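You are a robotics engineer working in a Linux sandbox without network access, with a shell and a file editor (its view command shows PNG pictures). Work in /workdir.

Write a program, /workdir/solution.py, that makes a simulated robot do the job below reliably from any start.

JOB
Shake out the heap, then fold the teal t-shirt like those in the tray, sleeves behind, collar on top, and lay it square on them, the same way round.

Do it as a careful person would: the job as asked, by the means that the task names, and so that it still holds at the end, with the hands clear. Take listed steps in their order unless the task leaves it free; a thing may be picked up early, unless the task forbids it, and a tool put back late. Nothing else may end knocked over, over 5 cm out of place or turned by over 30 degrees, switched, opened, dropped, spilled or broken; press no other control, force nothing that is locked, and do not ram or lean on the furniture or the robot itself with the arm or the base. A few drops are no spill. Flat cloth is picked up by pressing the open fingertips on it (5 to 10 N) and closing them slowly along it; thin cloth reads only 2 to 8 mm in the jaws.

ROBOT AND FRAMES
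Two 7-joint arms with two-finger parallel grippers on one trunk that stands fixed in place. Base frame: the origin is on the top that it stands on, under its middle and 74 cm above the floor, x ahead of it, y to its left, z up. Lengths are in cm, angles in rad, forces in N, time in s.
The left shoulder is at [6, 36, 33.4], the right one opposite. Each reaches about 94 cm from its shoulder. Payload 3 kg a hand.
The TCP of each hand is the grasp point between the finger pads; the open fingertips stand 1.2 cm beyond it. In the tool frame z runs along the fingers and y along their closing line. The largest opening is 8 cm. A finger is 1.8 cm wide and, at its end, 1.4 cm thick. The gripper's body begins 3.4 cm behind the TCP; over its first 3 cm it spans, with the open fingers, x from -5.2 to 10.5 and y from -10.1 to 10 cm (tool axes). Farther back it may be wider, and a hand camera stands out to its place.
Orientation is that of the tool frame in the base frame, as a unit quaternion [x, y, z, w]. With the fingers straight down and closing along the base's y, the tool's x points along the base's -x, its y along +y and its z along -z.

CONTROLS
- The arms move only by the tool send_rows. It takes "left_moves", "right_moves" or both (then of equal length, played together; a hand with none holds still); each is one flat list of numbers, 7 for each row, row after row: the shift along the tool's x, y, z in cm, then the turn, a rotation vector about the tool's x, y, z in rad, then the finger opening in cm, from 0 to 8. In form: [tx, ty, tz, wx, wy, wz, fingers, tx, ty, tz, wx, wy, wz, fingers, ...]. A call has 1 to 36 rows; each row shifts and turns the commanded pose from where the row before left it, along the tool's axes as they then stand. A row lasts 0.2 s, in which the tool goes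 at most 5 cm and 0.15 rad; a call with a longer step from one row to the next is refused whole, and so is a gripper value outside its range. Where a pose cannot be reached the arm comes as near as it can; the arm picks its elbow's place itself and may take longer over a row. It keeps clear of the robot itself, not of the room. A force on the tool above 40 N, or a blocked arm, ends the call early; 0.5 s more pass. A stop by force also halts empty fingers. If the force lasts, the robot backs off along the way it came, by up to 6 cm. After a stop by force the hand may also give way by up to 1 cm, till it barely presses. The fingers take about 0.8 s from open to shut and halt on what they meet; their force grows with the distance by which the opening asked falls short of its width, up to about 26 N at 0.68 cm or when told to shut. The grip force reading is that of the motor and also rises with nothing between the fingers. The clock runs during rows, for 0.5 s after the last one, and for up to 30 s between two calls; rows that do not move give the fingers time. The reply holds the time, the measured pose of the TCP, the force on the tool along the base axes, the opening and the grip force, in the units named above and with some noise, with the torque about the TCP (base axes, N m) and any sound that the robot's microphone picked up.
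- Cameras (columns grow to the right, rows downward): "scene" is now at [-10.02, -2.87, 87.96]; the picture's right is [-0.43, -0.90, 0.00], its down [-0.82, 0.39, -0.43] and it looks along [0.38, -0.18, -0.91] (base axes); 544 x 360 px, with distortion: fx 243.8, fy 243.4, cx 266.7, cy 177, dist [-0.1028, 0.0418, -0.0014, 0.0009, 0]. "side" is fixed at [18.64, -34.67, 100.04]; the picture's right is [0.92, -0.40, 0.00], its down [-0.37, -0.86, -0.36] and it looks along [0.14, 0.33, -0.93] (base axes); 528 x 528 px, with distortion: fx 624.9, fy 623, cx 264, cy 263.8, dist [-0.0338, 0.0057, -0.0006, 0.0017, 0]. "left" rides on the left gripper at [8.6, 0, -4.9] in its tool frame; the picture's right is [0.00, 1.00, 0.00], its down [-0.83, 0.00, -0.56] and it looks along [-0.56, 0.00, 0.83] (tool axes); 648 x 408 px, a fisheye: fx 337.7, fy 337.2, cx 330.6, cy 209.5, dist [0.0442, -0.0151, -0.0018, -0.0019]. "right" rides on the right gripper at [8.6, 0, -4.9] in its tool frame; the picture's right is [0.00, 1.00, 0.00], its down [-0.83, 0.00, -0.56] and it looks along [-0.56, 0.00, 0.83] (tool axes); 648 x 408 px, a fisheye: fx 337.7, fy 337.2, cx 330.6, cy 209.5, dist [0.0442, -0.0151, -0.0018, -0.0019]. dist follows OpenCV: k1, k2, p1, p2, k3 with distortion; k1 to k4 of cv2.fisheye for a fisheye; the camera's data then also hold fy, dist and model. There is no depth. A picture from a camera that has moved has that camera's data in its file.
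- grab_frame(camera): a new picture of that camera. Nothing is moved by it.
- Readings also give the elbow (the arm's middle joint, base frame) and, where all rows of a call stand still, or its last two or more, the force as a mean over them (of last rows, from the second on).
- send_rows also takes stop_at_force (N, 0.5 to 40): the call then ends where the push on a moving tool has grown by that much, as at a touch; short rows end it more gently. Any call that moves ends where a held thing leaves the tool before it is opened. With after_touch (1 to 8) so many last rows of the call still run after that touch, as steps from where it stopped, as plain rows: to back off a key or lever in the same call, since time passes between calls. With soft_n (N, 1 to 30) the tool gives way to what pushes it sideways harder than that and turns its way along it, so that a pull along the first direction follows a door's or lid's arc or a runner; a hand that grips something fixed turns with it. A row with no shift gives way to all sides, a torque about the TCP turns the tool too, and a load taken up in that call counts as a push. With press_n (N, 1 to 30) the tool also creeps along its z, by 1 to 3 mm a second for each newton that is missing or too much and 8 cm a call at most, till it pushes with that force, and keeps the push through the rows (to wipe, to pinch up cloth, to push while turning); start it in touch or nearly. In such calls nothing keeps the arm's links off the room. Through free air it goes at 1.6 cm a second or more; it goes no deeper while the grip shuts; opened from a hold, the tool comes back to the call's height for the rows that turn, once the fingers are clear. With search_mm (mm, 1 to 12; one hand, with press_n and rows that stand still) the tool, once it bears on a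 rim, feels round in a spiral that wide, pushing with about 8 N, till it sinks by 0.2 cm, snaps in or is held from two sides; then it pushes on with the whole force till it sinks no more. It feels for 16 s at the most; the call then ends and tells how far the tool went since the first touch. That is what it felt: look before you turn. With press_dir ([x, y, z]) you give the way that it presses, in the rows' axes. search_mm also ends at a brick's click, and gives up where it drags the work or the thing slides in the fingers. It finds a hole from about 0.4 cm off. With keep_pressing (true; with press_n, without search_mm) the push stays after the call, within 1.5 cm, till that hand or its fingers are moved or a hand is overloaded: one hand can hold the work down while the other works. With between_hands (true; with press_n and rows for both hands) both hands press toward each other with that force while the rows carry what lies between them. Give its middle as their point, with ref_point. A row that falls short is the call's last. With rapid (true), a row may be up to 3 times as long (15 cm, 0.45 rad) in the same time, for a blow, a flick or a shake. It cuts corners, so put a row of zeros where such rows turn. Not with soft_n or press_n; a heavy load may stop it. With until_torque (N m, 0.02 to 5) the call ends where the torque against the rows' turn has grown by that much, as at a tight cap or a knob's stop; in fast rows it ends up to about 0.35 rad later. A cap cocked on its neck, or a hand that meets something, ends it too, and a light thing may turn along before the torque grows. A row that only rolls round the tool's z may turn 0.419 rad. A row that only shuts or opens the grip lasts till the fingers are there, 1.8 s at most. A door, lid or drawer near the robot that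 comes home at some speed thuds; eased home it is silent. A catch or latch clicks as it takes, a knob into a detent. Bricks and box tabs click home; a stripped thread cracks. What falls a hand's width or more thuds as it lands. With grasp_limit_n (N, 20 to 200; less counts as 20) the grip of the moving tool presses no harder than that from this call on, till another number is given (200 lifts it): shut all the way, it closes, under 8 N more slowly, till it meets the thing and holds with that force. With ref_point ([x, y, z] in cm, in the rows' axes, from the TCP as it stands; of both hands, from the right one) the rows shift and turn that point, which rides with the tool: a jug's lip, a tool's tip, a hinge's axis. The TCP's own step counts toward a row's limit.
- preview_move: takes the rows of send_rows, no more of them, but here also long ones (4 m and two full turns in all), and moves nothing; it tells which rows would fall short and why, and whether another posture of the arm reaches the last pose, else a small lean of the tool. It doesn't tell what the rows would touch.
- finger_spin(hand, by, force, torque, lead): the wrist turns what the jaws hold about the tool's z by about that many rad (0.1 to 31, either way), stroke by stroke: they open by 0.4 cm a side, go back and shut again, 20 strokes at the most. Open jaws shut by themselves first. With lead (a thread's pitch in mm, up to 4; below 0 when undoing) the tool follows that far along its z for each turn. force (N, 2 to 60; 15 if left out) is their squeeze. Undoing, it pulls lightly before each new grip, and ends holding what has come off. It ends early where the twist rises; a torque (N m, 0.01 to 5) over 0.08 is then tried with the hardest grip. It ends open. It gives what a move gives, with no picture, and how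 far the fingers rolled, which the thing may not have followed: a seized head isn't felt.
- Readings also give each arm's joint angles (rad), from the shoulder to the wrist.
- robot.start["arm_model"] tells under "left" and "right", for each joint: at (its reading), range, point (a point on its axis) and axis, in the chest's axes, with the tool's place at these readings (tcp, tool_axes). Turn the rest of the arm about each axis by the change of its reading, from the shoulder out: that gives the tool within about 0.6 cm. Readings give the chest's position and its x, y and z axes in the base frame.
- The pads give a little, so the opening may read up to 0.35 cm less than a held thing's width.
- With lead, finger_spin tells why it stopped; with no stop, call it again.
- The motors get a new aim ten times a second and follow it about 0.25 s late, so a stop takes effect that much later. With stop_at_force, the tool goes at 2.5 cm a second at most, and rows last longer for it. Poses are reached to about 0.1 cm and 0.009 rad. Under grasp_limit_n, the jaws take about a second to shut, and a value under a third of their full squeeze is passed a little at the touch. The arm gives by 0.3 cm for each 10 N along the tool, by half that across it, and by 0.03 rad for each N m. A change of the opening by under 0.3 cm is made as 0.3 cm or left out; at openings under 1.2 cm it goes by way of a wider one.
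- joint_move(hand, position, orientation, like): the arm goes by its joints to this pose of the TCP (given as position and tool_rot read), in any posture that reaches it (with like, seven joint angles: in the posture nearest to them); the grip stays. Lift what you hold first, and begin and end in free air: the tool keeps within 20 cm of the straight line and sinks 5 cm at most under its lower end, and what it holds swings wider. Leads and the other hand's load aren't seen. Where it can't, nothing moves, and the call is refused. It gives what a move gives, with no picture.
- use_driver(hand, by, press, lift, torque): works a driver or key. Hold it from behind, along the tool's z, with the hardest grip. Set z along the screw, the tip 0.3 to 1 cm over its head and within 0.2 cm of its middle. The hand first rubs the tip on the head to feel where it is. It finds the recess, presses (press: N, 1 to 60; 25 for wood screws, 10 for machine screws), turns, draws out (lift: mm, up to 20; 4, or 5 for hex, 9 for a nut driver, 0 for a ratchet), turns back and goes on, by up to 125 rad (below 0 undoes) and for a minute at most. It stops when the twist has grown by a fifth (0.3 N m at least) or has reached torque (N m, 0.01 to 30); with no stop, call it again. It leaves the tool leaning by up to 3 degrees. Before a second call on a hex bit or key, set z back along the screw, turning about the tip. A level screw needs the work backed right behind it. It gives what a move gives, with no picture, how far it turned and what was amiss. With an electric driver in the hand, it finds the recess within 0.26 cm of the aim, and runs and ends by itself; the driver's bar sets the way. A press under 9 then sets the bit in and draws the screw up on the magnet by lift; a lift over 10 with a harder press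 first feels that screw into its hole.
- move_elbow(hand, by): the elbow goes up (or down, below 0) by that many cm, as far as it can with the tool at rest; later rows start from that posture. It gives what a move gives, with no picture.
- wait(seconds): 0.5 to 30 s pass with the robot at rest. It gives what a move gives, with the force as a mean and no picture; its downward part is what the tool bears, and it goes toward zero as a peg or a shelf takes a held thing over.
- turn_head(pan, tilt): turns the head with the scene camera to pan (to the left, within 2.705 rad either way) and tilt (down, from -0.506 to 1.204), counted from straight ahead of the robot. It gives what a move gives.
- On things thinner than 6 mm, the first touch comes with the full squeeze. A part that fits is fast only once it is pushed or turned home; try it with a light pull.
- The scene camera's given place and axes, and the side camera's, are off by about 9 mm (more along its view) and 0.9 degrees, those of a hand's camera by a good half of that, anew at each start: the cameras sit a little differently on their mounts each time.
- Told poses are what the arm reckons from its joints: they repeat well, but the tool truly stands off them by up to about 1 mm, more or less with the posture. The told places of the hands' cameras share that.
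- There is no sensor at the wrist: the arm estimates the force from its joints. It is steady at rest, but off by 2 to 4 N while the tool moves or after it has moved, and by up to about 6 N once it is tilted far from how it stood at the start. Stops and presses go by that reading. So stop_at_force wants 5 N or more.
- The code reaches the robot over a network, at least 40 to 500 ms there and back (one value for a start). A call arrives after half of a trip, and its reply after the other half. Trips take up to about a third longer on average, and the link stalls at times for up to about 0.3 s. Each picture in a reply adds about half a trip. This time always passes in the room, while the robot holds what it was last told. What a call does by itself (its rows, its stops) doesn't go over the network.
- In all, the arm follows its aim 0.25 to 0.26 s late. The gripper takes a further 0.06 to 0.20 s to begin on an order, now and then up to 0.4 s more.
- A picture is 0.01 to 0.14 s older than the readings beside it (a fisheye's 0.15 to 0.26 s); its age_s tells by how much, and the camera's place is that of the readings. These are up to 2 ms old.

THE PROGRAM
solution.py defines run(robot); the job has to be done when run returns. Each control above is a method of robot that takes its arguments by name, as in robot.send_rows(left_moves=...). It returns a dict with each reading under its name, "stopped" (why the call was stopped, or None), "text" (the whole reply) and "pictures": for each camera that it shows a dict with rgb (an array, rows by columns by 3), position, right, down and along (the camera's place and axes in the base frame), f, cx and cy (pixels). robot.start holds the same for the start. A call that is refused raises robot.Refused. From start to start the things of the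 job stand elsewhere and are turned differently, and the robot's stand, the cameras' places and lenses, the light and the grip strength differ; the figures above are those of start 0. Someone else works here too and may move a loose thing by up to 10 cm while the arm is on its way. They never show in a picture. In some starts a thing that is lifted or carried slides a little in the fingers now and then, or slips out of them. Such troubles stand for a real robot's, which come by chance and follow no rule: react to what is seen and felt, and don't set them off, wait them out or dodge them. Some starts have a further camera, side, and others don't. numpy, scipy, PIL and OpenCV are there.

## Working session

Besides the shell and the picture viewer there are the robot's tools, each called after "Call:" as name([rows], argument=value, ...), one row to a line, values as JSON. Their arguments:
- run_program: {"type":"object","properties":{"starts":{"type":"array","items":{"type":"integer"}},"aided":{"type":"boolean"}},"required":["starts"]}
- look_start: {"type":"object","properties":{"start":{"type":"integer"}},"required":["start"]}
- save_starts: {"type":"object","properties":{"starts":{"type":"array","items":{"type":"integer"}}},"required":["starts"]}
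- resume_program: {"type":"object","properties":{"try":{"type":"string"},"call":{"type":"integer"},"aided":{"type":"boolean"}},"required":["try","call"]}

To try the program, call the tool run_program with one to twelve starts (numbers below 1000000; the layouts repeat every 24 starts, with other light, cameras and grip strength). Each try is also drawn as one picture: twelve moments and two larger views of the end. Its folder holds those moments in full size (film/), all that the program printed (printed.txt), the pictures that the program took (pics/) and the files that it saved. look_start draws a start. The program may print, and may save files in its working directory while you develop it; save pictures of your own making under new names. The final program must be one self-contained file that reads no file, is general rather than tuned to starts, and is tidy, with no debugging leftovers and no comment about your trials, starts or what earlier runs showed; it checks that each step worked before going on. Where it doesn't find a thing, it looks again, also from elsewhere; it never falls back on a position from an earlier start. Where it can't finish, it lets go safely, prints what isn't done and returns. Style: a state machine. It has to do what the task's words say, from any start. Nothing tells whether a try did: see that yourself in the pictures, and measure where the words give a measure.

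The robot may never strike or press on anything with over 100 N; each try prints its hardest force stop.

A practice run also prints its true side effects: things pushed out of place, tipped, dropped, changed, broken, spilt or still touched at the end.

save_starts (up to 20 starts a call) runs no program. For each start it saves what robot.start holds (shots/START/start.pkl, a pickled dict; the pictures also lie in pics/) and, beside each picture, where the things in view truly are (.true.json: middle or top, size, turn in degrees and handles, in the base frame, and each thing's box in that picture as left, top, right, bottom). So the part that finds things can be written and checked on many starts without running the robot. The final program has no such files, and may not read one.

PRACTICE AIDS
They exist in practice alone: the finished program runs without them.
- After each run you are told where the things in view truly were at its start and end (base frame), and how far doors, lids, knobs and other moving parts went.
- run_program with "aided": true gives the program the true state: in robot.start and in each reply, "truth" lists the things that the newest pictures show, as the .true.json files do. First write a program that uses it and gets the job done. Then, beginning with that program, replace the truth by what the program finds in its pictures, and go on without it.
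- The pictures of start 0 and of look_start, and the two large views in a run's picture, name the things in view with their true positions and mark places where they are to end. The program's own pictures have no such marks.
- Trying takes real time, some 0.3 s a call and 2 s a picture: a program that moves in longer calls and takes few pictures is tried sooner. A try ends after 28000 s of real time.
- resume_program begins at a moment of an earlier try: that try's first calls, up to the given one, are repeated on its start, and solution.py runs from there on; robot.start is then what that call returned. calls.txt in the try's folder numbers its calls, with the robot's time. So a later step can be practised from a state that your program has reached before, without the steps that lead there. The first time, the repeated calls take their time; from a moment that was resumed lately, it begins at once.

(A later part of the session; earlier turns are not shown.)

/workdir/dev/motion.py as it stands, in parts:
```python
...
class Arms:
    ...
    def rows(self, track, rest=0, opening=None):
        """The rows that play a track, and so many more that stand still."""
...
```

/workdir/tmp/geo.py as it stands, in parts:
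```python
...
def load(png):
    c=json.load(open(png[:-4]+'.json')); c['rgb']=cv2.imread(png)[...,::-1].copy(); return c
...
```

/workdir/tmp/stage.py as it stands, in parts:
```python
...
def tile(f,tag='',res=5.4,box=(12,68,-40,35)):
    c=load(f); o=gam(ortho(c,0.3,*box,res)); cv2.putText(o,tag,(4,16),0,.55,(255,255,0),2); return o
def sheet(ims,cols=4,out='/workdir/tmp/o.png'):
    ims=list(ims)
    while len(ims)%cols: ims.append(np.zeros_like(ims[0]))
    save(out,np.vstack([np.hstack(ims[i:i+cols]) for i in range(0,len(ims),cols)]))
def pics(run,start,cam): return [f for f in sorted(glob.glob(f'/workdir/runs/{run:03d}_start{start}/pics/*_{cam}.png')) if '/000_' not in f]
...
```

```bash
cd /workdir && cat dev/motion.py
```

```text
import time  #D
from collections import namedtuple

import numpy as np
import cv2
from scipy import ndimage
from scipy.optimize import least_squares
from scipy.spatial.transform import Rotation

SIDES = ("left", "right")
SIGN = {"left": 1.0, "right": -1.0}
OTHER = {"left": "right", "right": "left"}
SHOULDER = {s: np.array([6.0, 36.0 * SIGN[s], 33.4]) for s in SIDES}
UPPER_ARM, FOREARM, WRIST_OFFSET, HAND_LENGTH = 32.66, 39.28, 8.8, 20.7
UPPER_ARM_CRANK, FOREARM_CRANK = 0.255, 0.212      # angles between these links and their joints' axes
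WRISTS_APART = 22.0                                # nearer than this, the arms swing their elbows out
LEANS = np.mgrid[-1.2:1.21:0.05, -1.2:1.21:0.05].reshape(2, -1).T
LEANS = LEANS[np.hypot(*LEANS.T) < 1.25]


class Setback(Exception):
    """A step did not work out."""


class Miss(Setback):
    """A step did not get started: the shirt lies as it did."""


def unit(v):
    v = np.asarray(v, float)
    return v / np.maximum(np.linalg.norm(v, axis=-1, keepdims=True), 1e-9)


def heading(angle):
    return np.array([np.cos(angle), np.sin(angle)])


def angle_of(v):
    return float(np.arctan2(v[1], v[0]))


def wrap(angle, about=0.0, period=2 * np.pi):
    return about + (angle - about + period / 2) % period - period / 2


def finger_axis(lean):
    """Direction of the fingers for a lean (the angle they point forward and to the left)."""
    size = np.linalg.norm(lean, axis=-1, keepdims=True)
    return np.concatenate([unit(lean) * np.sin(size), -np.cos(size)], -1)


def tool_matrix(pose):
    """A pose is x, y, z, yaw, lean x, lean y; at yaw 0 the camera is behind the fingers and looks ahead."""
    upright = Rotation.from_euler("z", pose[3]) * Rotation.from_quat([0, 1, 0, 0])
    return (Rotation.from_rotvec([pose[5], -pose[4], 0]) * upright).as_matrix()


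def middle_yaw(side, point):
    """The yaw at which the last joint is in the middle of its range."""
    return angle_of(np.asarray(point[:2]) - SHOULDER[side][:2]) - 0.79 * SIGN[side]


def elbow_up(side, point, leans):
    """For each lean, the arm with its elbow straight up: its bearing, the distance from shoulder
    to wrist, and how steeply the upper arm rises and the forearm falls."""
    z = finger_axis(leans)
    d = point - HAND_LENGTH * z - SHOULDER[side]
    d = d - WRIST_OFFSET * unit(d - z * np.sum(d * z, -1, keepdims=True))
    span = np.linalg.norm(d, axis=-1)
    rise = np.arctan2(d[:, 2], np.hypot(d[:, 0], d[:, 1]))
    upper, fore = (np.arccos(np.clip((a ** 2 + span ** 2 - b ** 2) / (2 * a * span), -1, 1))
                   for a, b in ((UPPER_ARM, FOREARM), (FOREARM, UPPER_ARM)))
    return np.arctan2(d[:, 1], d[:, 0]), span, upper + rise, fore - rise


def posture(side, pose):
    """Joint angles near those that give this pose with the elbow straight up."""
    bearing, _, upper, fore = np.ravel(elbow_up(side, pose[:3], pose[None, 4:]))
    upper, fore = upper + UPPER_ARM_CRANK, fore + FOREARM_CRANK
    return [-SIGN[side] * bearing, np.pi / 2 - upper, 0.0, upper + fore, 0.0,
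            np.pi / 2 - fore - pose[4:] @ heading(bearing), SIGN[side] * (pose[3] - bearing)]


def strain(side, point, leans):
    """How far (cm) each lean leaves the arm from an easy posture: in reach, the elbow away from the wall behind
    and the wrist away from the other arm's base."""
    _, span, upper, _ = elbow_up(side, point, leans)
    wrist = point - HAND_LENGTH * finger_axis(leans)
    crowding = np.interp(wrist[:, 2], [23, 33], [20, 27.5]) - np.linalg.norm(wrist[:, :2] - SHOULDER[OTHER[side]][:2], axis=1)
    return np.maximum([22.5 - span, span - 69.0, -UPPER_ARM * np.cos(upper) - 11.0, crowding], 0).sum(0)


def pose_strain(side, pose):
    return float(strain(side, pose[:3], pose[None, 4:6])[0])


def easy_poses(spots, level=False, lean=(0.0, 0.0)):
    """Poses for the hands at (point, yaw), leaning as wished as far as that is easy for the arms and keeps
    the wrists apart. With level, a hand leans only about its closing line, so its fingertips stay equally high."""
    options, costs = {}, {}
    for side, (point, yaw) in spots.items():
        leans = np.outer(np.arange(-0.8, 0.81, 0.05), heading(yaw)) if level else LEANS
        dip = np.maximum(np.abs(leans @ heading(yaw + np.pi / 2)), leans @ heading(yaw))
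        leans = leans[dip < (point[2] + 2.2) / 12]          # the gripper's body stays off the table
        cost = np.sum((leans - lean) ** 2, 1) + 0.5 * strain(side, np.asarray(point, float), leans)
        best = np.argsort(cost)[:200]
        options[side], costs[side] = leans[best], cost[best]
    picks = dict.fromkeys(spots, 0)
    if len(spots) == 2:
        apart = np.subtract(spots["left"][0], spots["right"][0])[:2]
        left, right = (-26.0 * finger_axis(options[s])[:, :2] @ unit(apart) for s in SIDES)
        crowding = np.maximum(WRISTS_APART - (np.linalg.norm(apart) + left[:, None] - right), 0)
        total = costs["left"][:, None] + costs["right"] + 0.03 * crowding
        picks = dict(zip(SIDES, np.unravel_index(np.argmin(total), total.shape)))
    return {s: np.array([*point, yaw, *options[s][picks[s]]]) for s, (point, yaw) in spots.items()}


def easy_pose(side, point, yaw):
    return easy_poses({side: (point, yaw)})[side]


class Arms:
    """Sends pose paths to the robot and keeps its newest readings."""

    def __init__(self, robot):
        self.robot = robot
        self.read = robot.start
        self.opening = {s: float(np.clip(robot.start[s + "_finger_gap"], 0, 8)) for s in SIDES}

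    def gap(self, side):
        return self.read[side + "_finger_gap"]

    def pose(self, side):
        point = np.array(self.read[side + "_position"], float)
        turn = Rotation.from_quat(self.read[side + "_tool_rot"])
        z = turn.as_matrix()[:, 2]
        lean = unit(z[:2]) * np.arccos(np.clip(-z[2], -1, 1))
        x = (Rotation.from_rotvec([lean[1], -lean[0], 0]).inv() * turn).as_matrix()[:, 0]
        return np.array([*point, wrap(angle_of(-x), middle_yaw(side, point)), *lean])

    def send(self, rows, **options):
        """Plays rows; tells whether all of them ran."""
        for first in range(0, len(next(iter(rows.values()))), 36):
            part = {s: np.asarray(r, float)[first:first + 36] for s, r in rows.items()}
            self.read = self.robot.send_rows(**{s + "_moves": r.ravel().tolist() for s, r in part.items()}, **options)
            self.opening.update({s: r[-1, 6] for s, r in part.items()})
            if self.read["stopped"] or "out of reach" in self.read["text"]:
                log("SHORT", self.read["stopped"], [l for l in self.read["text"].split("\n") if "out of reach" in l], [(np.round(self.pose(s), 2).tolist(), self.read[s + "_elbow"], self.read[s + "_joint angles"]) for s in SIDES] if "outside" in str(self.read["stopped"]) or "robot" in str(self.read["stopped"]) else "")  #D
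                return False
        return True

    def track(self, paths, step, turn):
        """Poses at most a step apart that take the hands together from where they are through their paths."""
        chains = {s: np.vstack([self.pose(s), p]) for s, p in paths.items()}
        legs = np.stack([np.diff(c, axis=0) for c in chains.values()])
        swing = np.abs(legs[..., 3]) + np.linalg.norm(legs[..., 4:], axis=-1)
        counts = np.maximum(np.linalg.norm(legs[..., :3], axis=-1) / step, swing / turn).max(0)
        counts = np.maximum(np.ceil(counts), 1).astype(int)
        return {s: np.vstack([c[0], *(np.linspace(a, b, n + 1)[1:] for a, b, n in zip(c, c[1:], counts))])
                for s, c in chains.items()}

    def rows(self, track, rest=0, opening=None):
        """The rows that play a track, and so many more that stand still."""
        rows = {}
        for side, poses in track.items():
            poses = [*poses, *[poses[-1]] * rest]
            frames = [tool_matrix(p) for p in poses]
            grip = self.opening[side] if opening is None else opening
            rows[side] = [[*(A.T @ (b[:3] - a[:3])), *Rotation.from_matrix(A.T @ B).as_rotvec(), grip]
                          for a, b, A, B in zip(poses, poses[1:], frames, frames[1:])]
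        return rows

    def move(self, paths, step=4.8, rest=0, opening=None, rapid=False):
        """Tells whether the hands got through their paths; where an arm cannot keep up, they go on in small steps."""
        track = self.track(paths, step, 0.14)
        if self.send(self.rows(track, rest, opening), rapid=rapid):
            return True
        stopped = self.read["stopped"] or ""
        if rapid or "blocked" not in stopped or "outside" in stopped:
            return False
        passed = np.argmin(sum(np.linalg.norm(t[:-1, :3] - self.pose(s)[:3], axis=1) for s, t in track.items()))
        return self.send(self.rows(self.track({s: t[passed + 1:] for s, t in track.items()}, 0.8, 0.03), rest, opening))

    def swing(self, side, pose):
        """Takes one arm by its joints to a pose in free air; tells whether there was a way."""
        if np.abs((self.pose(side) - pose) / [0.4, 0.4, 0.4, 0.03, 0.03, 0.03]).max() < 1:
            return True
        try:
            self.read = self.robot.joint_move(hand=side, position=pose[:3].tolist(), like=posture(side, pose),
                                              orientation=Rotation.from_matrix(tool_matrix(pose)).as_quat().tolist())
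        except self.robot.Refused:
            log("refused", side, pose, str(__import__("sys").exc_info()[1])[:300])  #D
            return False
        if self.read["stopped"]:
            raise Setback(self.read["stopped"])
        return True

    def can_move(self, paths):
        """Asks the preview, which takes the other arm as standing still even where both move."""
        rows = self.rows(self.track(paths, 20.0, 0.6))
        text = self.robot.preview_move(**{s + "_moves": np.ravel(r).tolist() for s, r in rows.items()})["text"]
        if "every row is in reach" not in text: log("preview", text[:400])  #D
        return "every row is in reach" in text or (len(paths) == 2 and "meet the other arm" in text)

    def fingers(self, sides, openings, **options):
        """One row for each opening; a slight roll keeps the rows at their usual length."""
        rows = [[0, 0, 0, 0, 0, 0.002 * (-1) ** i, g] for i, g in enumerate(openings)]
        return self.send({s: rows for s in sides}, **options)

    def raise_elbows(self):
        """Brings back up an elbow that has swung out to the side."""
        for side in SIDES:
            pose = self.pose(side)
            across = heading(angle_of((pose[:3] - HAND_LENGTH * finger_axis(pose[4:]) - SHOULDER[side])[:2]) + np.pi / 2)
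            off = (np.array(self.read[side + "_elbow"]) - SHOULDER[side])[:2] @ across
            if abs(off) > 6.0:
                self.read = self.robot.move_elbow(hand=side, by=15.0)
                log("elbow", side, off, self.read[side + "_elbow"])  #D
```

```bash
cd /workdir && cat dev/vision.py dev/dbg.py; cat tmp/ed.py tmp/sm.py tmp/q.py tmp/stage.py tmp/insp.py; ls runs | tail -30; nproc
```

```text
# ---------------------------------------------------------------- seeing

CAMERA_AT = np.array([8.6, 0.0, -4.9])
CLEAR_ROWS = 0.70            # share of a hand picture that lies above the fingers
CLEAR_MIDDLE = 0.435         # angle between the fingers and the middle of that share
MAP_LOW, MAP_HIGH, MAP_SCALE = np.array([4.0, -56.0]), np.array([78.0, 72.0]), 5.0


def project(picture, points, mount=np.zeros(6)):
    """Pixels of base-frame points in a hand picture; mount is the camera's shift and turn on its bracket."""
    axes = np.array([picture["right"], picture["down"], picture["along"]])
    d = ((points - np.asarray(picture["position"])) @ axes.T - mount[:3]) @ Rotation.from_rotvec(mount[3:]).as_matrix()
    radius = np.maximum(np.hypot(d[..., 0], d[..., 1]), 1e-9)
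    angle = np.arctan2(radius, d[..., 2])
    scale = angle * np.polyval([*picture["dist"][::-1], 1.0], np.minimum(angle, 1.3) ** 2) / radius
    return np.stack([picture["cx"] + picture["f"] * d[..., 0] * scale,
                     picture["cy"] + picture["fy"] * d[..., 1] * scale], -1)


def to_map(points):
    return (np.asarray(points) - MAP_LOW) * MAP_SCALE


def from_map(cells):
    return np.asarray(cells) / MAP_SCALE + MAP_LOW


def local_frame(origin, angle):
    """Functions between base points and (to the left, ahead) coordinates of a pose on the table."""
    axes = np.array([heading(angle + np.pi / 2), heading(angle)])
    return lambda uv: np.asarray(uv) @ axes + origin, lambda xy: (np.asarray(xy) - origin) @ axes.T


def dense(corners, spacing=0.5):
    """Evenly spaced points along a chain of corners."""
    corners = np.asarray(corners, float)
    run = np.concatenate([[0], np.cumsum(np.linalg.norm(np.diff(corners, axis=0), axis=1))])
    at = np.arange(0, run[-1], spacing)
    return np.column_stack([np.interp(at, run, c) for c in corners.T])


class Patch:
    """One teal region of a top view."""

    def __init__(self, teal, white, unseen):
        self.mask = ndimage.binary_fill_holes(teal)
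        self.points = from_map(np.argwhere(self.mask))
        self.area = len(self.points) / MAP_SCALE ** 2
        self.middle = self.points.mean(0)
        self.cut = bool((ndimage.binary_dilation(self.mask, iterations=2) & unseen).any())
        self.motif = from_map(np.argwhere(self.mask & ~teal & white))
        self.motif_area = len(self.motif) / MAP_SCALE ** 2
        cells = self.mask.astype(np.uint8)
        self.depths = (cv2.distanceTransform(cells, cv2.DIST_L2, 5)
                       - cv2.distanceTransform(1 - cells, cv2.DIST_L2, 5)) / MAP_SCALE
        ring = max(cv2.findContours(cells, cv2.RETR_EXTERNAL, cv2.CHAIN_APPROX_NONE)[0], key=len)[:, 0, ::-1]
        ring = ndimage.gaussian_filter1d(from_map(ring), 1.2, axis=0, mode="wrap")
        self.outline = dense(np.vstack([ring, ring[:1]]), 0.25)

    def depth(self, points):
        """How far inside the outline the points lie; below zero outside."""
        return ndimage.map_coordinates(self.depths, to_map(np.atleast_2d(points)).T, order=1, mode="nearest")

    def corners(self):
        """Corners that stick out, as (point, direction inward, sharpness in rad), the sharpest first."""
        ring = self.outline
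        sharp = np.zeros(len(ring))
        for n in (6, 14):
            back, ahead = unit(np.roll(ring, n, 0) - ring), unit(np.roll(ring, -n, 0) - ring)
            bulges = self.depth((np.roll(ring, n, 0) + np.roll(ring, -n, 0)) / 2) > 0
            sharp += np.where(bulges, np.pi - np.arccos(np.clip(np.sum(back * ahead, 1), -1, 1)), 0) / 2
        peaks = np.flatnonzero((sharp == ndimage.maximum_filter1d(sharp, 21, mode="wrap")) & (sharp >= min(0.6, sharp.max())))
        return [(ring[i], unit(back[i] + ahead[i]), sharp[i]) for i in peaks[np.argsort(-sharp[peaks])]]

    def fit(self, shape, origin, angle):
        """Lays a chain of points on the outline, from a first guess: origin, angle and the mean misfit."""
        def misfit(p):
            return self.depth(local_frame(p[:2], p[2])[0](shape))
        p = least_squares(misfit, [*origin, angle], loss="soft_l1", f_scale=0.5, x_scale=[1, 1, 0.05], max_nfev=15).x
        return p[:2], p[2], float(np.abs(misfit(p)).mean())


class TopView:
    """A hand picture redrawn as seen from straight above a level plane."""

    def __init__(self, picture, height, mount):
        self.picture, self.height, self.mount = picture, height, mount
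        size = ((MAP_HIGH - MAP_LOW) * MAP_SCALE).astype(int)
        ground = from_map(np.moveaxis(np.indices(size), 0, -1))
        pixels = project(picture, np.dstack([ground, np.full(size, height)]), mount).astype(np.float32)
        rows, columns = picture["rgb"].shape[:2]
        unseen = (pixels < 1).any(-1) | (pixels[..., 0] > columns - 2) | (pixels[..., 1] > CLEAR_ROWS * rows)
        rgb = cv2.remap(picture["rgb"], pixels[..., 0], pixels[..., 1], cv2.INTER_LINEAR).astype(np.float32)
        rgb = cv2.GaussianBlur(rgb, (0, 0), 0.9) + 1.0
        seen = rgb[~unseen][::7]
        spread = np.ptp(seen, axis=1) / seen.mean(1)
        grey = np.median(seen[spread <= max(0.25, np.quantile(spread, 0.2))], axis=0)
        self.rgb = rgb = rgb / grey
        tint = ((rgb[..., 1] + rgb[..., 2]) / 2 - rgb[..., 0]) / rgb.sum(-1)
        teal = ndimage.binary_opening((tint > 0.075) & (rgb[..., 1] > 1.15 * rgb[..., 0]) & ~unseen, iterations=2)
        white = rgb[..., 0] > 1.5 * np.median(rgb[teal, 0]) if teal.any() else teal
        self.brown = ndimage.binary_opening((tint < -0.05) & ~unseen, iterations=1)
        self.unseen = unseen
        labels, count = ndimage.label(teal)
        areas = ndimage.sum_labels(teal, labels, np.arange(1, count + 1)) / MAP_SCALE ** 2
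        self.patches = [Patch(labels == i + 1, white, unseen) for i in np.argsort(-areas)[:4] if areas[i] > 40]

    def table_end(self, lane):
        """How far ahead the table reaches along this line, as far as the view shows."""
        row, first = to_map([45.0, lane - 20]).astype(int)
        beyond = (self.brown | self.unseen)[row:, first:first + int(40 * MAP_SCALE)].mean(1) > 0.3
        return 45.0 + np.argmax(np.append(beyond, True)) / MAP_SCALE


def viewing_pose(side, target, height, yaw=0.0, slant=0.0):
    """A pose whose camera, at this height, has the target in the middle, seen at this slant or as near it as is easy."""
    poses = []
    for angle in slant + np.arange(0, 0.7, 0.04):
        pose = np.array([0, 0, 0, yaw, *(heading(yaw) * (angle - CLEAR_MIDDLE))])
        camera = [*(np.asarray(target[:2]) - heading(yaw) * height * np.tan(min(angle, 1.0))), height]
        pose[:3] = camera - tool_matrix(pose) @ CAMERA_AT
        poses.append(pose)
    return min(poses, key=lambda p: round(pose_strain(side, p), 1))


# ---------------------------------------------------------------- the shirt's shape

# Half the outline of the flat shirt: to the side of its middle line, and up from the hem.
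HEM_CORNER, ARMPIT, CUFF_LOW, CUFF_HIGH = (15.5, 0.0), (15.6, 25.3), (19.5, 25.0), (23.8, 33.5)
SHOULDER_END, NECK_PEAK, NECK_DIP = (13.0, 39.5), (5.1, 43.0), (0.0, 40.8)


def both_sides(half):
    points = dense(half, 1.0)
    return np.vstack([points, points * [-1, 1]])


HEM_SHAPE = both_sides([(0.5, 0), HEM_CORNER, (HEM_CORNER[0], 18.0)])
NECK_SHAPE = both_sides([(11.0, 40.4), NECK_PEAK, (3.0, 41.3), NECK_DIP])
RIGHT_HEM_SHAPE = HEM_SHAPE[HEM_SHAPE[:, 0] < 3]
HALF_FOLDED_SHAPE = np.vstack([RIGHT_HEM_SHAPE, NECK_SHAPE[NECK_SHAPE[:, 0] < 6]])


def find_hem(patch):
    """The best place for the hem and the sides above it: the hem's middle, the way to the collar, the misfit."""
    guesses = []
    for angle in np.arange(0, 2 * np.pi, 0.1):
        to_base, to_local = local_frame(patch.middle, angle)
        u, v = to_local(patch.outline).T
        band = u[(v >= min(v.min() + 4, v.max())) & (v < v.min() + 16)]
        origin = to_base([(band.min() + band.max()) / 2, v.min() + 0.5])
        guesses.append((np.abs(patch.depth(local_frame(origin, angle)[0](HEM_SHAPE))).mean(), angle, origin))
    guesses.sort(key=lambda g: g[0])
    return min((patch.fit(HEM_SHAPE, origin, angle) for _, angle, origin in guesses[:4]), key=lambda f: f[2])

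_T0 = time.time()
def log(*a):
    with open("log.txt", "a") as f:
        print(*[np.round(x, 2).tolist() if isinstance(x, np.ndarray) else (round(float(x), 2) if isinstance(x, (float, np.floating)) else x) for x in a], file=f)
def say(g, tag):
    r = g.read
    log(f"[{tag}] t={r['clock']} real={time.time()-_T0:.0f}", *[f"{s[0].upper()} {np.round(g.pose(s),2).tolist()} gap={r[s+'_finger_gap']} F={r[s+'_contact_force']} E={np.round(r[s+'_elbow']).tolist()}" for s in SIDES])
def truth(r, tag=""):
    for t in r.get("truth") or []:
        if t["name"] == "teal t-shirt":
            log("  TRUTH", tag, {k: t[k] for k in ("centre", "top_z", "own_corners", "neck", "lies_open") if k in t})
def snap(g, cam, tag=""):
    truth(g.robot.grab_frame(camera=cam), tag)
def sub(path, old, new):
    path='/workdir/dev/'+path+'.py'
    s=open(path).read(); assert s.count(old)==1,(path,old[:70],s.count(old)); open(path,'w').write(s.replace(old,new))
import sys,re
run=int(sys.argv[1])
for s in sys.argv[2:]:
    print('=====',s)
    for l in open(f'/workdir/runs/{run:03d}_start{s}/log.txt'):
        l=l.strip()
        if l.startswith('[STATE'): print('\n'+l.split(']')[0][7:],l.split()[2],end=' | ')
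        elif l.startswith(('TRUTH','[up','[lifted','[over','[laid','[landed','[stacked','calibrate','tail','unsettled','follow','pile','lane')): continue
        elif l.startswith('[pinched'): print('gaps',re.findall(r'gap=(\S+)',l),end=' ')
        else: print(l[:260],end='; ')
    print()
import sys,re,json,ast,numpy as np,glob
# q.py RUN starts... : the end state in the true frame of the pile's top shirt
run=int(sys.argv[1])
def arrs(l): return [json.loads(x) for x in re.findall(r'\[[^\]\[]*\]',l)]
for s in sys.argv[2:]:
    L=open(f'/workdir/runs/{run:03d}_start{s}/log.txt').read().split('\n')
    if not any(l.startswith('check') for l in L): continue
    T=[l for l in L if 'TRUTH' in l]
    p=[l for l in L if l.startswith('pile')][-1]; mid=np.array(arrs(p)[0]); a=np.radians(float(p.split(']')[1].split()[0]))
    ax=np.array([[-np.sin(a),np.cos(a)],[np.cos(a),np.sin(a)]])
    f=lambda q:np.round(ax@(np.array(q[:2])-mid),1).tolist()
    m=[l for l in L if l.startswith('measure')]
    c=[l for l in L if l.startswith('check')][-1]
    out=f"{s} pile {mid} {np.degrees(a):.1f} | packet {' '.join(m[-1].split()[3:])} | {c[6:]}"
    if T:
        t=ast.literal_eval(T[-1][T[-1].index('{'):])
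        out+=f"\n      centre {f(t['centre'])} neck {f(t['neck'])} hems {f(t['own_corners'][0])} {f(t['own_corners'][1])} top {t['top_z']}"
    print(out)
import sys,glob
from geo import *
def gam(im):
    g=np.log(0.5)/np.log(np.clip(np.median(im[im>0])/255,0.1,0.9)); return (255*(im/255.)**min(g,1)).astype(np.uint8)
def tile(f,tag='',res=5.4,box=(12,68,-40,35)):
    c=load(f); o=gam(ortho(c,0.3,*box,res)); cv2.putText(o,tag,(4,16),0,.55,(255,255,0),2); return o
def sheet(ims,cols=4,out='/workdir/tmp/o.png'):
    ims=list(ims)
    while len(ims)%cols: ims.append(np.zeros_like(ims[0]))
    save(out,np.vstack([np.hstack(ims[i:i+cols]) for i in range(0,len(ims),cols)]))
def pics(run,start,cam): return [f for f in sorted(glob.glob(f'/workdir/runs/{run:03d}_start{start}/pics/*_{cam}.png')) if '/000_' not in f]
def lib(*names):
    G={}
    exec('\n'.join(open(f'/workdir/dev/{n}.py').read() for n in names),G); return G
class Draw:
    def __init__(s,view,box=(8,72,-42,40),k=1.0):
        s.k=k; s.box=box; r=np.clip(view.rgb*130,0,255).astype(np.uint8); r[view.unseen]//=2
        a=[int((box[0]-4)*5),int((box[1]-4)*5),int((box[2]+56)*5),int((box[3]+56)*5)]
        s.im=cv2.resize(np.ascontiguousarray(r[a[0]:a[1],a[2]:a[3]][::-1,::-1]),None,fx=k,fy=k,interpolation=cv2.INTER_CUBIC)
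    def px(s,p): return (int(round(((s.box[3]-p[1])*5-.5)*s.k-.5)),int(round(((s.box[1]-p[0])*5-.5)*s.k-.5)))
    def dots(s,P,c,r=1):
        for p in np.atleast_2d(P): cv2.circle(s.im,s.px(p),r,c,-1 if r<3 else 1)
    def text(s,t,row=0): cv2.putText(s.im,t,(3,14+15*row),0,.45,(255,255,0),1,cv2.LINE_AA)
import sys,re
from stage import *
# insp.py RUN starts... : top views taken from high up, one row per start
run=int(sys.argv[1]); starts=[a for a in sys.argv[2:] if '=' not in a]; opt=dict(a.split('=') for a in sys.argv[2:] if '=' in a)
n=int(opt.get('n',6)); res=float(opt.get('res',4.0)); skip=int(opt.get('skip',0))
rows=[]
for s in starts:
    ims=[]
    for f in pics(run,s,'left'):
        c=load(f)
        if c['position'][2]>58.5 and c['position'][1]<10 and int(f.split('/')[-1][:3])>38:
            ims.append(tile(f,f"{s}:{f.split('/')[-1][:3]}",res,(12,70,-36,30)))
    ims=ims[skip:skip+n]
    while len(ims)<n: ims.append(np.zeros((int(58*res),int(66*res),3),np.uint8))
    rows+=ims
sheet(rows,int(opt.get('c',n)))
046_start72
046_start75
046_start82
046_start92
047_start0
048_start116
048_start48
048_start52
048_start54
048_start60
048_start61
048_start65
048_start70
048_start73
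048_start74
048_start77
048_start82
049_start65
050_start103
050_start104
050_start105
050_start107
050_start140
050_start52
050_start54
050_start60
050_start61
050_start74
050_start93
050_start99
2
```

```bash
cd /workdir && python3 tmp/sm.py 50 74 140; cd tmp && python3 insp.py 50 74 140 n=5 c=5 res=5
```

```text
===== 74

survey t=0.0 | edge 68.2; 
shake_out t=35.6 | gaps ['0.47', '8.0'] 
hang t=45.9 | 
take_end t=56.6 | gaps ['0.43', '0.71'] 
open_out t=69.1 | 
inspect t=82.5 | inspect area 850.68 cut False hem [29.51, -8.89] -6.46 1.12 motif 0.0 edge 68.2; 
take_corners t=90.1 | corners 8.44 [33.35, -33.41] [29.71, 15.4] [52.02, -28.09]; 
shake_out t=90.1 | gaps ['0.47', '3.47'] 
hang t=101.0 | 
take_end t=111.9 | gaps ['0.47', '0.68'] 
open_out t=124.2 | 
inspect t=138.1 | inspect area 553.6 cut False hem [28.09, -12.1] -0.01 1.37 motif 0.0 edge 68.2; 
take_corners t=145.3 | corners 15.92 [30.79, -35.55] [30.6, 15.22] [49.35, -12.67]; 
shake_out t=145.3 | SHORT stopped in row 11 (left hand): the force on the tool passed its limit at 40 N (the readings are from after the stop); the commanded pose is now the measured one []; SHORT stopped in row 6 (left hand): the force on the tool passed its limit at 40 N (the readings are from after the stop); the commanded pose is now the measured one []; SHORT stopped in row 3 (left hand): the force on the tool passed its limit at 40 N (the readings are from after the stop); the commanded pose is now the measured one []; gaps ['0.37', '3.47'] 
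hang t=158.6 | 
take_end t=169.6 | gaps ['0.37', '0.78'] 
open_out t=182.3 | 
inspect t=196.3 | inspect area 552.2 cut False hem [28.72, -11.7] -1.41 1.47 motif 0.0 edge 68.2; 
take_corners t=204.3 | corners 15.28 [30.39, -35.08] [30.59, 15.09] [49.95, -13.27]; 
shake_out t=204.3 | gaps ['0.4', '3.44'] 
hang t=215.2 | 
take_end t=226.4 | gaps ['0.4', '0.62'] 
open_out t=239.3 | 
inspect t=252.4 | inspect area 555.64 cut False hem [28.32, -12.36] -3.01 1.5 motif 0.0 edge 68.2; 
take_corners t=260.5 | corners 15.36 [30.45, -35.09] [31.04, 15.71] [49.35, -13.88]; 
shake_out t=260.5 | SHORT stopped in row 12 (left hand): the force on the tool passed its limit at 40 N (the readings are from after the stop); the commanded pose is now the measured one []; SHORT stopped in row 2 (left hand): the force on the tool passed its limit at 40 N (the readings are from after the stop); the commanded pose is now the measured one []; SHORT stopped in row 5 (left hand): the force on the tool passed its limit at 40 N (the readings are from after the stop); the commanded pose is now the measured one []; gaps ['0.37', '3.5'] 
hang t=273.4 | 
take_end t=284.4 | gaps ['0.37', '0.62'] 
open_out t=296.9 | 
inspect t=310.7 | inspect area 559.68 cut False hem [28.54, -12.86] -2.95 1.49 motif 0.0 edge 68.2; 
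take_corners t=317.8 | corners 15.43 [30.54, -35.25] [31.27, 15.6] [49.57, -13.63]; 
shake_out t=317.8 | gaps ['0.43', '3.56'] 
hang t=328.6 | 
take_end t=339.6 | gaps ['0.4', '0.4'] 
open_out t=352.1 | 
inspect t=365.2 | inspect area 547.4 cut False hem [29.25, -14.15] -4.54 1.54 motif 0.0 edge 68.2; 
take_corners t=372.4 | corners 15.18 [29.68, -36.38] [32.07, 15.5] [49.17, -14.27]; 
shake_out t=372.4 | SHORT stopped in row 12 (left hand): the force on the tool passed its limit at 40 N (the readings are from after the stop); the commanded pose is now the measured one []; SHORT stopped in row 3 (left hand): the force on the tool passed its limit at 40 N (the readings are from after the stop); the commanded pose is now the measured one []; gaps ['0.4', '3.5'] 
hang t=384.9 | 
take_end t=395.5 | 
shake_out t=404.8 | gaps ['0.68', '3.5'] 
hang t=414.1 | 
take_end t=424.9 | 
shake_out t=435.5 | gaps ['0.43', '3.5'] 
hang t=444.1 | 
withdraw t=454.8 | 
===== 140

survey t=0.0 | edge 58.0; 
shake_out t=44.6 | gaps ['0.44', '8.0'] 
hang t=55.9 | 
take_end t=66.8 | gaps ['0.42', '0.42'] 
open_out t=79.4 | 
inspect t=93.0 | inspect area 987.6 cut False hem [55.98, -3.65] -165.31 1.6 motif 0.0 edge 58.0; 
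take_corners t=100.7 | corners 0.64 [28.91, -33.19] [28.1, 15.98] [59.08, -20.43]; SHORT stopped in row 14 (left hand): the force on the tool passed its limit at 40 N (the readings are from after the stop); the commanded pose is now the measured one []; SHORT stopped in row 2 (left hand): the force on the tool passed its limit at 40 N (the readings are from after the stop); the commanded pose is now the measured one []; gaps ['0.46', '0.36'] 
lay_out t=115.9 | 
inspect t=131.4 | inspect area 849.36 cut False hem [34.94, -6.58] -5.64 0.39 motif 0.0 edge 58.0; tips [[24.25, 17.42], [24.39, 23.13]]; 
draw_flat t=138.6 | gaps ['0.36', '0.29'] 
inspect t=159.4 | inspect area 1328.8 cut False hem [20.52, -7.64] 0.21 0.45 motif 0.0 edge 58.0; tips [[21.3, 34.79], [18.81, 35.97]]; 
take_sleeves t=167.3 | gaps ['0.44', '0.4'] 
lay_out t=180.8 | 
inspect t=195.7 | inspect area 998.84 cut False hem [29.78, -7.89] -1.61 0.39 motif 0.0 edge 58.0; tips [[21.57, 27.01], [20.31, 26.69]]; 
draw_flat t=203.4 | gaps ['0.34', '0.38'] 
inspect t=225.1 | inspect area 1355.0 cut False hem [20.67, -7.62] 0.03 0.49 motif 0.0 edge 58.0; tips [[21.93, 34.15], [19.88, 35.76]]; 
take_sleeves t=233.0 | gaps ['0.48', '0.4'] 
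lay_out t=245.8 | 
inspect t=260.7 | inspect area 978.24 cut False hem [30.51, -7.83] -0.26 0.39 motif 0.0 edge 58.0; tips [[22.45, 24.79], [21.6, 25.46]]; 
draw_flat t=267.7 | gaps ['0.42', '0.38'] 
inspect t=288.7 | inspect area 1345.16 cut False hem [20.81, -7.43] -0.46 0.54 motif 0.0 edge 58.0; tips [[22.41, 32.8], [20.0, 34.94]]; 
take_sleeves t=297.5 | gaps ['0.44', '0.4'] 
lay_out t=310.1 | 
inspect t=325.0 | inspect area 965.2 cut False hem [31.3, -7.23] -1.73 0.41 motif 0.0 edge 58.0; tips [[21.76, 26.42], [21.67, 25.26]]; 
draw_flat t=332.0 | gaps ['0.34', '0.38'] 
inspect t=352.9 | inspect area 1340.72 cut False hem [20.71, -7.23] -0.06 0.52 motif 0.0 edge 58.0; tips [[22.41, 32.39], [20.25, 33.91]]; 
shake_out t=361.0 | gaps ['0.36', '3.49'] 
hang t=371.9 | 
take_end t=382.7 | 
shake_out t=392.1 | gaps ['0.42', '3.49'] 
hang t=401.1 | 
take_end t=412.0 | 
shake_out t=421.6 | gaps ['0.38', '3.49'] 
hang t=431.8 | 
take_end t=442.6 | 
withdraw t=452.0 | 
```

View /workdir/tmp/o.png

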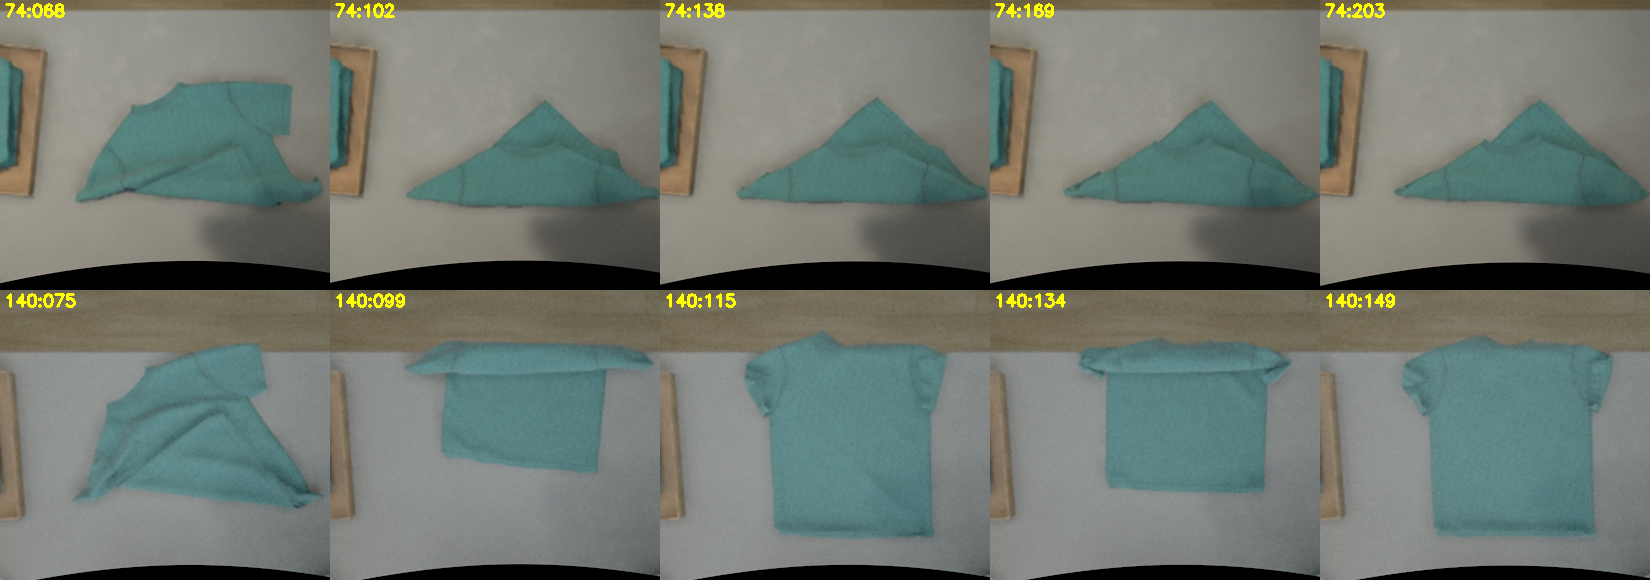

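```bash
cd /workdir && for r in 046 048 050; do for d in runs/${r}_start*; do echo -n "$d: "; grep -h '^tail' $d/log.txt | python3 -c "
import sys,re,json,numpy as np
for l in sys.stdin:
    e=json.loads(re.findall(r'\[[^\]]*\]',l)[0]); print(round(np.hypot(e[0]-44,e[1]-16),1),end=' ')
print()"; done; done; cat tmp/geo.py | head -40
```

```text
runs/046_start116: 46.9 37.3 26.4 29.4 27.6 31.0 
runs/046_start50: 44.0 
runs/046_start55: 46.9 
runs/046_start59: 47.6 
runs/046_start61: 44.8 40.7 41.0 39.9 
runs/046_start65: 46.6 37.9 28.2 34.1 41.1 39.6 
runs/046_start69: 45.9 
runs/046_start71: 47.0 
runs/046_start72: 45.8 
runs/046_start75: 46.4 
runs/046_start82: 45.2 
runs/046_start92: 43.4 
runs/048_start116: 47.0 
runs/048_start48: 45.4 
runs/048_start52: 43.6 
runs/048_start54: 45.2 
runs/048_start60: 44.6 
runs/048_start61: 44.1 
runs/048_start65: 43.1 
runs/048_start70: 44.2 
runs/048_start73: 46.2 
runs/048_start74: 45.4 
runs/048_start77: 43.1 
runs/048_start82: 47.0 
runs/050_start103: 48.0 
runs/050_start104: 46.2 
runs/050_start105: 47.5 
runs/050_start107: 47.8 
runs/050_start140: 43.4 37.0 30.1 39.4 
runs/050_start52: 44.1 
runs/050_start54: 44.1 
runs/050_start60: 45.8 
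runs/050_start61: 44.5 
runs/050_start74: 43.8 45.2 45.3 46.0 46.1 46.9 37.1 27.8 
runs/050_start93: 44.3 
runs/050_start99: 46.0 
import numpy as np, cv2, json, pickle
def project(cam,P):
    P=np.asarray(P,float); d=P-np.asarray(cam['position'])
    x=d@np.asarray(cam['right']); y=d@np.asarray(cam['down']); z=d@np.asarray(cam['along'])
    k=cam['dist']
    if cam['model']=='fisheye':
        r=np.hypot(x,y); t=np.arctan2(r,z); t2=t*t
        td=t*(1+t2*(k[0]+t2*(k[1]+t2*(k[2]+t2*k[3]))))
        s=td/np.maximum(r,1e-9); u=x*s; v=y*s; ok=t<1.35
    else:
        zz=np.maximum(z,1e-3); a=x/zz; b=y/zz; r2=a*a+b*b
        g=1+r2*(k[0]+r2*(k[1]+r2*k[4]))
        u=a*g+2*k[2]*a*b+k[3]*(r2+2*a*a); v=b*g+k[2]*(r2+2*b*b)+2*k[3]*a*b; ok=(z>1e-3)&(r2<4)
    U=np.stack([cam['cx']+cam['f']*u,cam['cy']+cam['fy']*v],-1)
    U[~ok]=-1e4
    return U
def ortho(cam,z=0,x0=-20,x1=70,y0=-60,y1=80,res=6):
    xs=x1-(np.arange(int((x1-x0)*res))+.5)/res; ys=y1-(np.arange(int((y1-y0)*res))+.5)/res
    X,Y=np.meshgrid(xs,ys,indexing='ij')
    U=project(cam,np.stack([X,Y,np.full_like(X,z)],-1)).astype(np.float32)
    return cv2.remap(cam['rgb'],U[...,0],U[...,1],cv2.INTER_CUBIC)
def grid(im,x1=70,y1=80,res=6,step=10):
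    im=im.copy()
    for x in range(-100,200,step):
        r=int((x1-x)*res)
        if 0<=r<im.shape[0]: im[r]=im[r]//2+np.array([100,100,0],np.uint8); cv2.putText(im,str(x),(0,r),0,.4,(255,255,0))
    for y in range(-100,200,step):
        c=int((y1-y)*res)
        if 0<=c<im.shape[1]: im[:,c]=im[:,c]//2+np.array([100,100,0],np.uint8); cv2.putText(im,str(y),(c,10),0,.4,(255,255,0))
    return im
def load(png):
    c=json.load(open(png[:-4]+'.json')); c['rgb']=cv2.imread(png)[...,::-1].copy(); return c
def save(p,im): cv2.imwrite(p,im[...,::-1])
```

```bash
cd /workdir/tmp && cat > tails.py <<'E'
import sys
from stage import *
run=int(sys.argv[1]); rows=[]
for s in sys.argv[2:]:
    for f in pics(run,s,'right'):
        c=load(f)
        if 34<c['position'][2]<38: rows.append(tile(f,f"{s}:{f.split('/')[-1][:3]}",5,(24,66,-42,22)))
sheet(rows,5)
E
python3 tails.py 50 74 140
```

```text
(no output)
```

View /workdir/tmp/o.png

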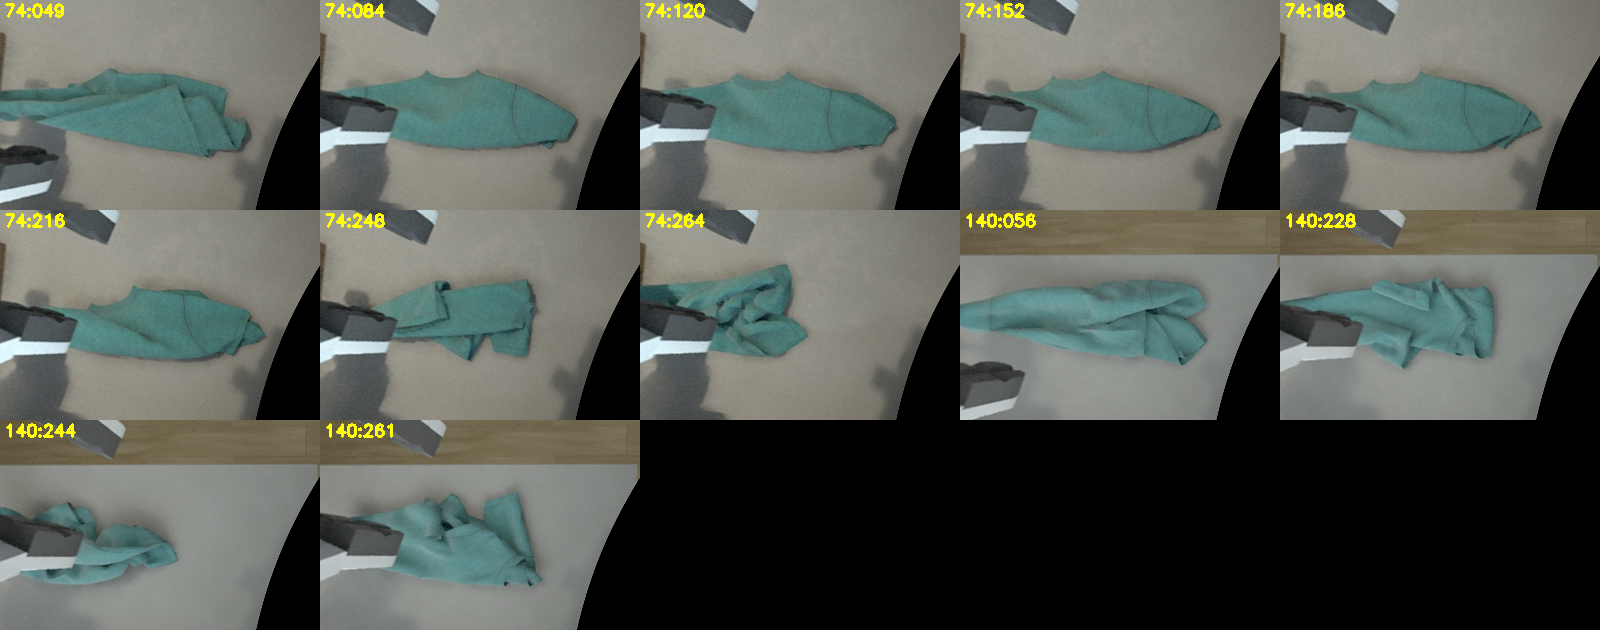

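```bash
cd /workdir && for r in 046 048 050; do for d in runs/${r}_start*; do echo -n "${d:5}: "; grep -hE '^(tips|neck|corners|\[STATE (take_sleeves|draw_flat|fold_left|shake_out|recover))' $d/log.txt | sed -E 's/^\[STATE ([a-z_]+)\].*/\1/; s/^corners ([0-9.]+).*/c\1/; s/^neck.*/n/; s/tips //; s/, /,/g' | tr '\n' ' '; echo; done; done
```

```text
046_start116: shake_out c1.55 [[25.36,20.17],[24.6,24.25]] draw_flat [[25.25,31.98],[23.87,34.09]] fold_left recover recover recover recover shake_out shake_out shake_out shake_out shake_out 
046_start50: shake_out take_sleeves [[25.6,22.11],[24.31,20.89]] draw_flat [[24.87,30.7],[24.37,32.65]] n fold_left 
046_start55: shake_out c1.54 [[25.36,21.03],[25.04,23.07]] draw_flat [[25.38,32.07],[24.31,32.8]] n fold_left 
046_start59: shake_out c1.43 [[25.64,20.52],[24.81,23.48]] draw_flat [[25.67,31.85],[23.9,33.4]] n fold_left 
046_start61: shake_out c1.73 [[24.54,20.31],[25.51,23.89]] draw_flat [[25.46,31.28],[24.58,32.97]] n fold_left recover recover recover recover shake_out c10.2 shake_out c9.79 shake_out shake_out 
046_start65: shake_out c0.83 [[25.16,20.46],[24.68,22.87]] draw_flat [[24.61,30.95],[23.94,32.33]] n fold_left recover shake_out shake_out shake_out shake_out c6.08 shake_out 
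046_start69: shake_out c1.0 [[24.46,20.75],[25.38,23.56]] draw_flat [[25.49,31.67],[24.23,33.02]] n fold_left 
046_start71: shake_out c1.62 [[25.59,21.4],[25.18,24.4]] draw_flat [[25.74,31.93],[24.51,33.28]] n fold_left 
046_start72: shake_out c2.35 [[25.12,22.23],[25.51,24.02]] draw_flat [[25.9,32.96],[24.78,33.64]] n fold_left 
046_start75: shake_out c0.98 [[24.8,21.4],[25.0,23.38]] draw_flat [[25.7,32.82],[24.58,33.78]] n fold_left 
046_start82: shake_out c0.47 [[24.69,20.16],[25.12,23.12]] draw_flat [[25.12,31.78],[24.91,32.61]] n fold_left 
046_start92: shake_out take_sleeves [[25.03,22.25],[23.44,20.08]] draw_flat [[24.73,32.96],[24.92,31.95]] fold_left 
048_start116: shake_out c1.67 [[25.08,20.22],[24.97,23.02]] draw_flat [[25.95,30.82],[23.86,33.13]] fold_left 
048_start48: shake_out c0.94 [[24.95,21.54],[25.06,23.72]] draw_flat [[25.75,32.84],[24.46,34.1]] n fold_left 
048_start52: shake_out c0.51 [[24.43,19.46],[25.19,22.81]] draw_flat [[24.67,32.34],[24.05,31.51]] n fold_left 
048_start54: shake_out c1.17 [[25.33,21.7],[25.05,22.95]] draw_flat [[25.91,32.31],[24.01,33.44]] n fold_left shake_out recover shake_out recover shake_out recover shake_out recover 
048_start60: shake_out c1.45 [[24.7,20.63],[25.21,22.94]] draw_flat [[25.18,32.76],[24.78,33.14]] n fold_left 
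048_start61: shake_out take_sleeves [[25.15,20.01],[23.79,17.84]] draw_flat [[24.84,31.85],[24.32,32.63]] n fold_left 
048_start65: shake_out take_sleeves recover take_sleeves [[24.74,20.03],[23.97,20.11]] draw_flat [[24.59,31.02],[24.4,31.75]] n fold_left 
048_start70: shake_out c1.45 [[24.44,19.49],[25.3,22.93]] draw_flat [[25.46,31.58],[23.05,31.22]] n fold_left 
048_start73: shake_out c1.48 [[25.27,21.2],[24.93,22.53]] draw_flat [[25.05,33.52],[25.03,33.1]] n fold_left 
048_start74: shake_out c1.29 [[24.91,21.51],[25.21,22.84]] draw_flat [[25.25,31.38],[20.5,32.39]] take_sleeves [[25.5,20.67],[22.37,23.19]] draw_flat [[25.18,31.76],[23.01,32.96]] n fold_left 
048_start77: shake_out take_sleeves [[25.18,20.88],[24.66,24.23]] draw_flat [[25.57,30.95],[24.43,32.41]] n fold_left 
048_start82: shake_out c0.43 [[24.71,19.8],[24.81,23.37]] draw_flat [[24.96,32.34],[24.64,32.68]] n fold_left 
050_start103: shake_out c2.21 [[25.13,21.02],[24.91,23.96]] draw_flat [[25.17,32.13],[24.43,33.13]] n fold_left 
050_start104: shake_out c2.27 [[25.13,21.32],[25.32,23.96]] draw_flat [[24.86,32.9],[24.87,33.29]] n fold_left 
050_start105: shake_out c2.68 [[25.48,21.09],[25.07,23.79]] draw_flat [[25.62,32.73],[24.73,33.15]] n fold_left 
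050_start107: shake_out c1.88 [[24.91,20.74],[24.89,22.25]] draw_flat [[25.54,31.41],[22.49,31.45]] n fold_left 
050_start140: shake_out c0.64 [[24.25,17.42],[24.39,23.13]] draw_flat [[21.3,34.79],[18.81,35.97]] take_sleeves [[21.57,27.01],[20.31,26.69]] draw_flat [[21.93,34.15],[19.88,35.76]] take_sleeves [[22.45,24.79],[21.6,25.46]] draw_flat [[22.41,32.8],[20.0,34.94]] take_sleeves [[21.76,26.42],[21.67,25.26]] draw_flat [[22.41,32.39],[20.25,33.91]] shake_out shake_out shake_out 
050_start52: shake_out take_sleeves [[25.16,20.45],[24.66,21.16]] draw_flat [[25.11,32.24],[24.21,32.78]] n fold_left 
050_start54: shake_out c0.39 [[24.54,20.66],[25.72,23.42]] draw_flat [[25.8,32.5],[24.34,33.87]] n fold_left 
050_start60: shake_out c0.87 [[24.54,20.8],[25.14,22.93]] draw_flat [[24.56,32.22],[25.01,32.13]] n fold_left 
050_start61: shake_out take_sleeves [[25.4,21.87],[23.26,19.64]] draw_flat [[25.09,31.91],[24.73,31.17]] n fold_left 
050_start74: shake_out c8.44 shake_out c15.92 shake_out c15.28 shake_out c15.36 shake_out c15.43 shake_out c15.18 shake_out shake_out shake_out 
050_start93: shake_out c1.87 [[24.94,20.47],[25.11,23.95]] draw_flat recover [[25.01,20.58],[25.04,24.19]] draw_flat [[25.96,31.31],[23.76,33.82]] n fold_left 
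050_start99: shake_out c0.88 [[25.06,20.53],[25.14,23.32]] draw_flat [[26.01,31.9],[23.76,33.92]] n fold_left 
```

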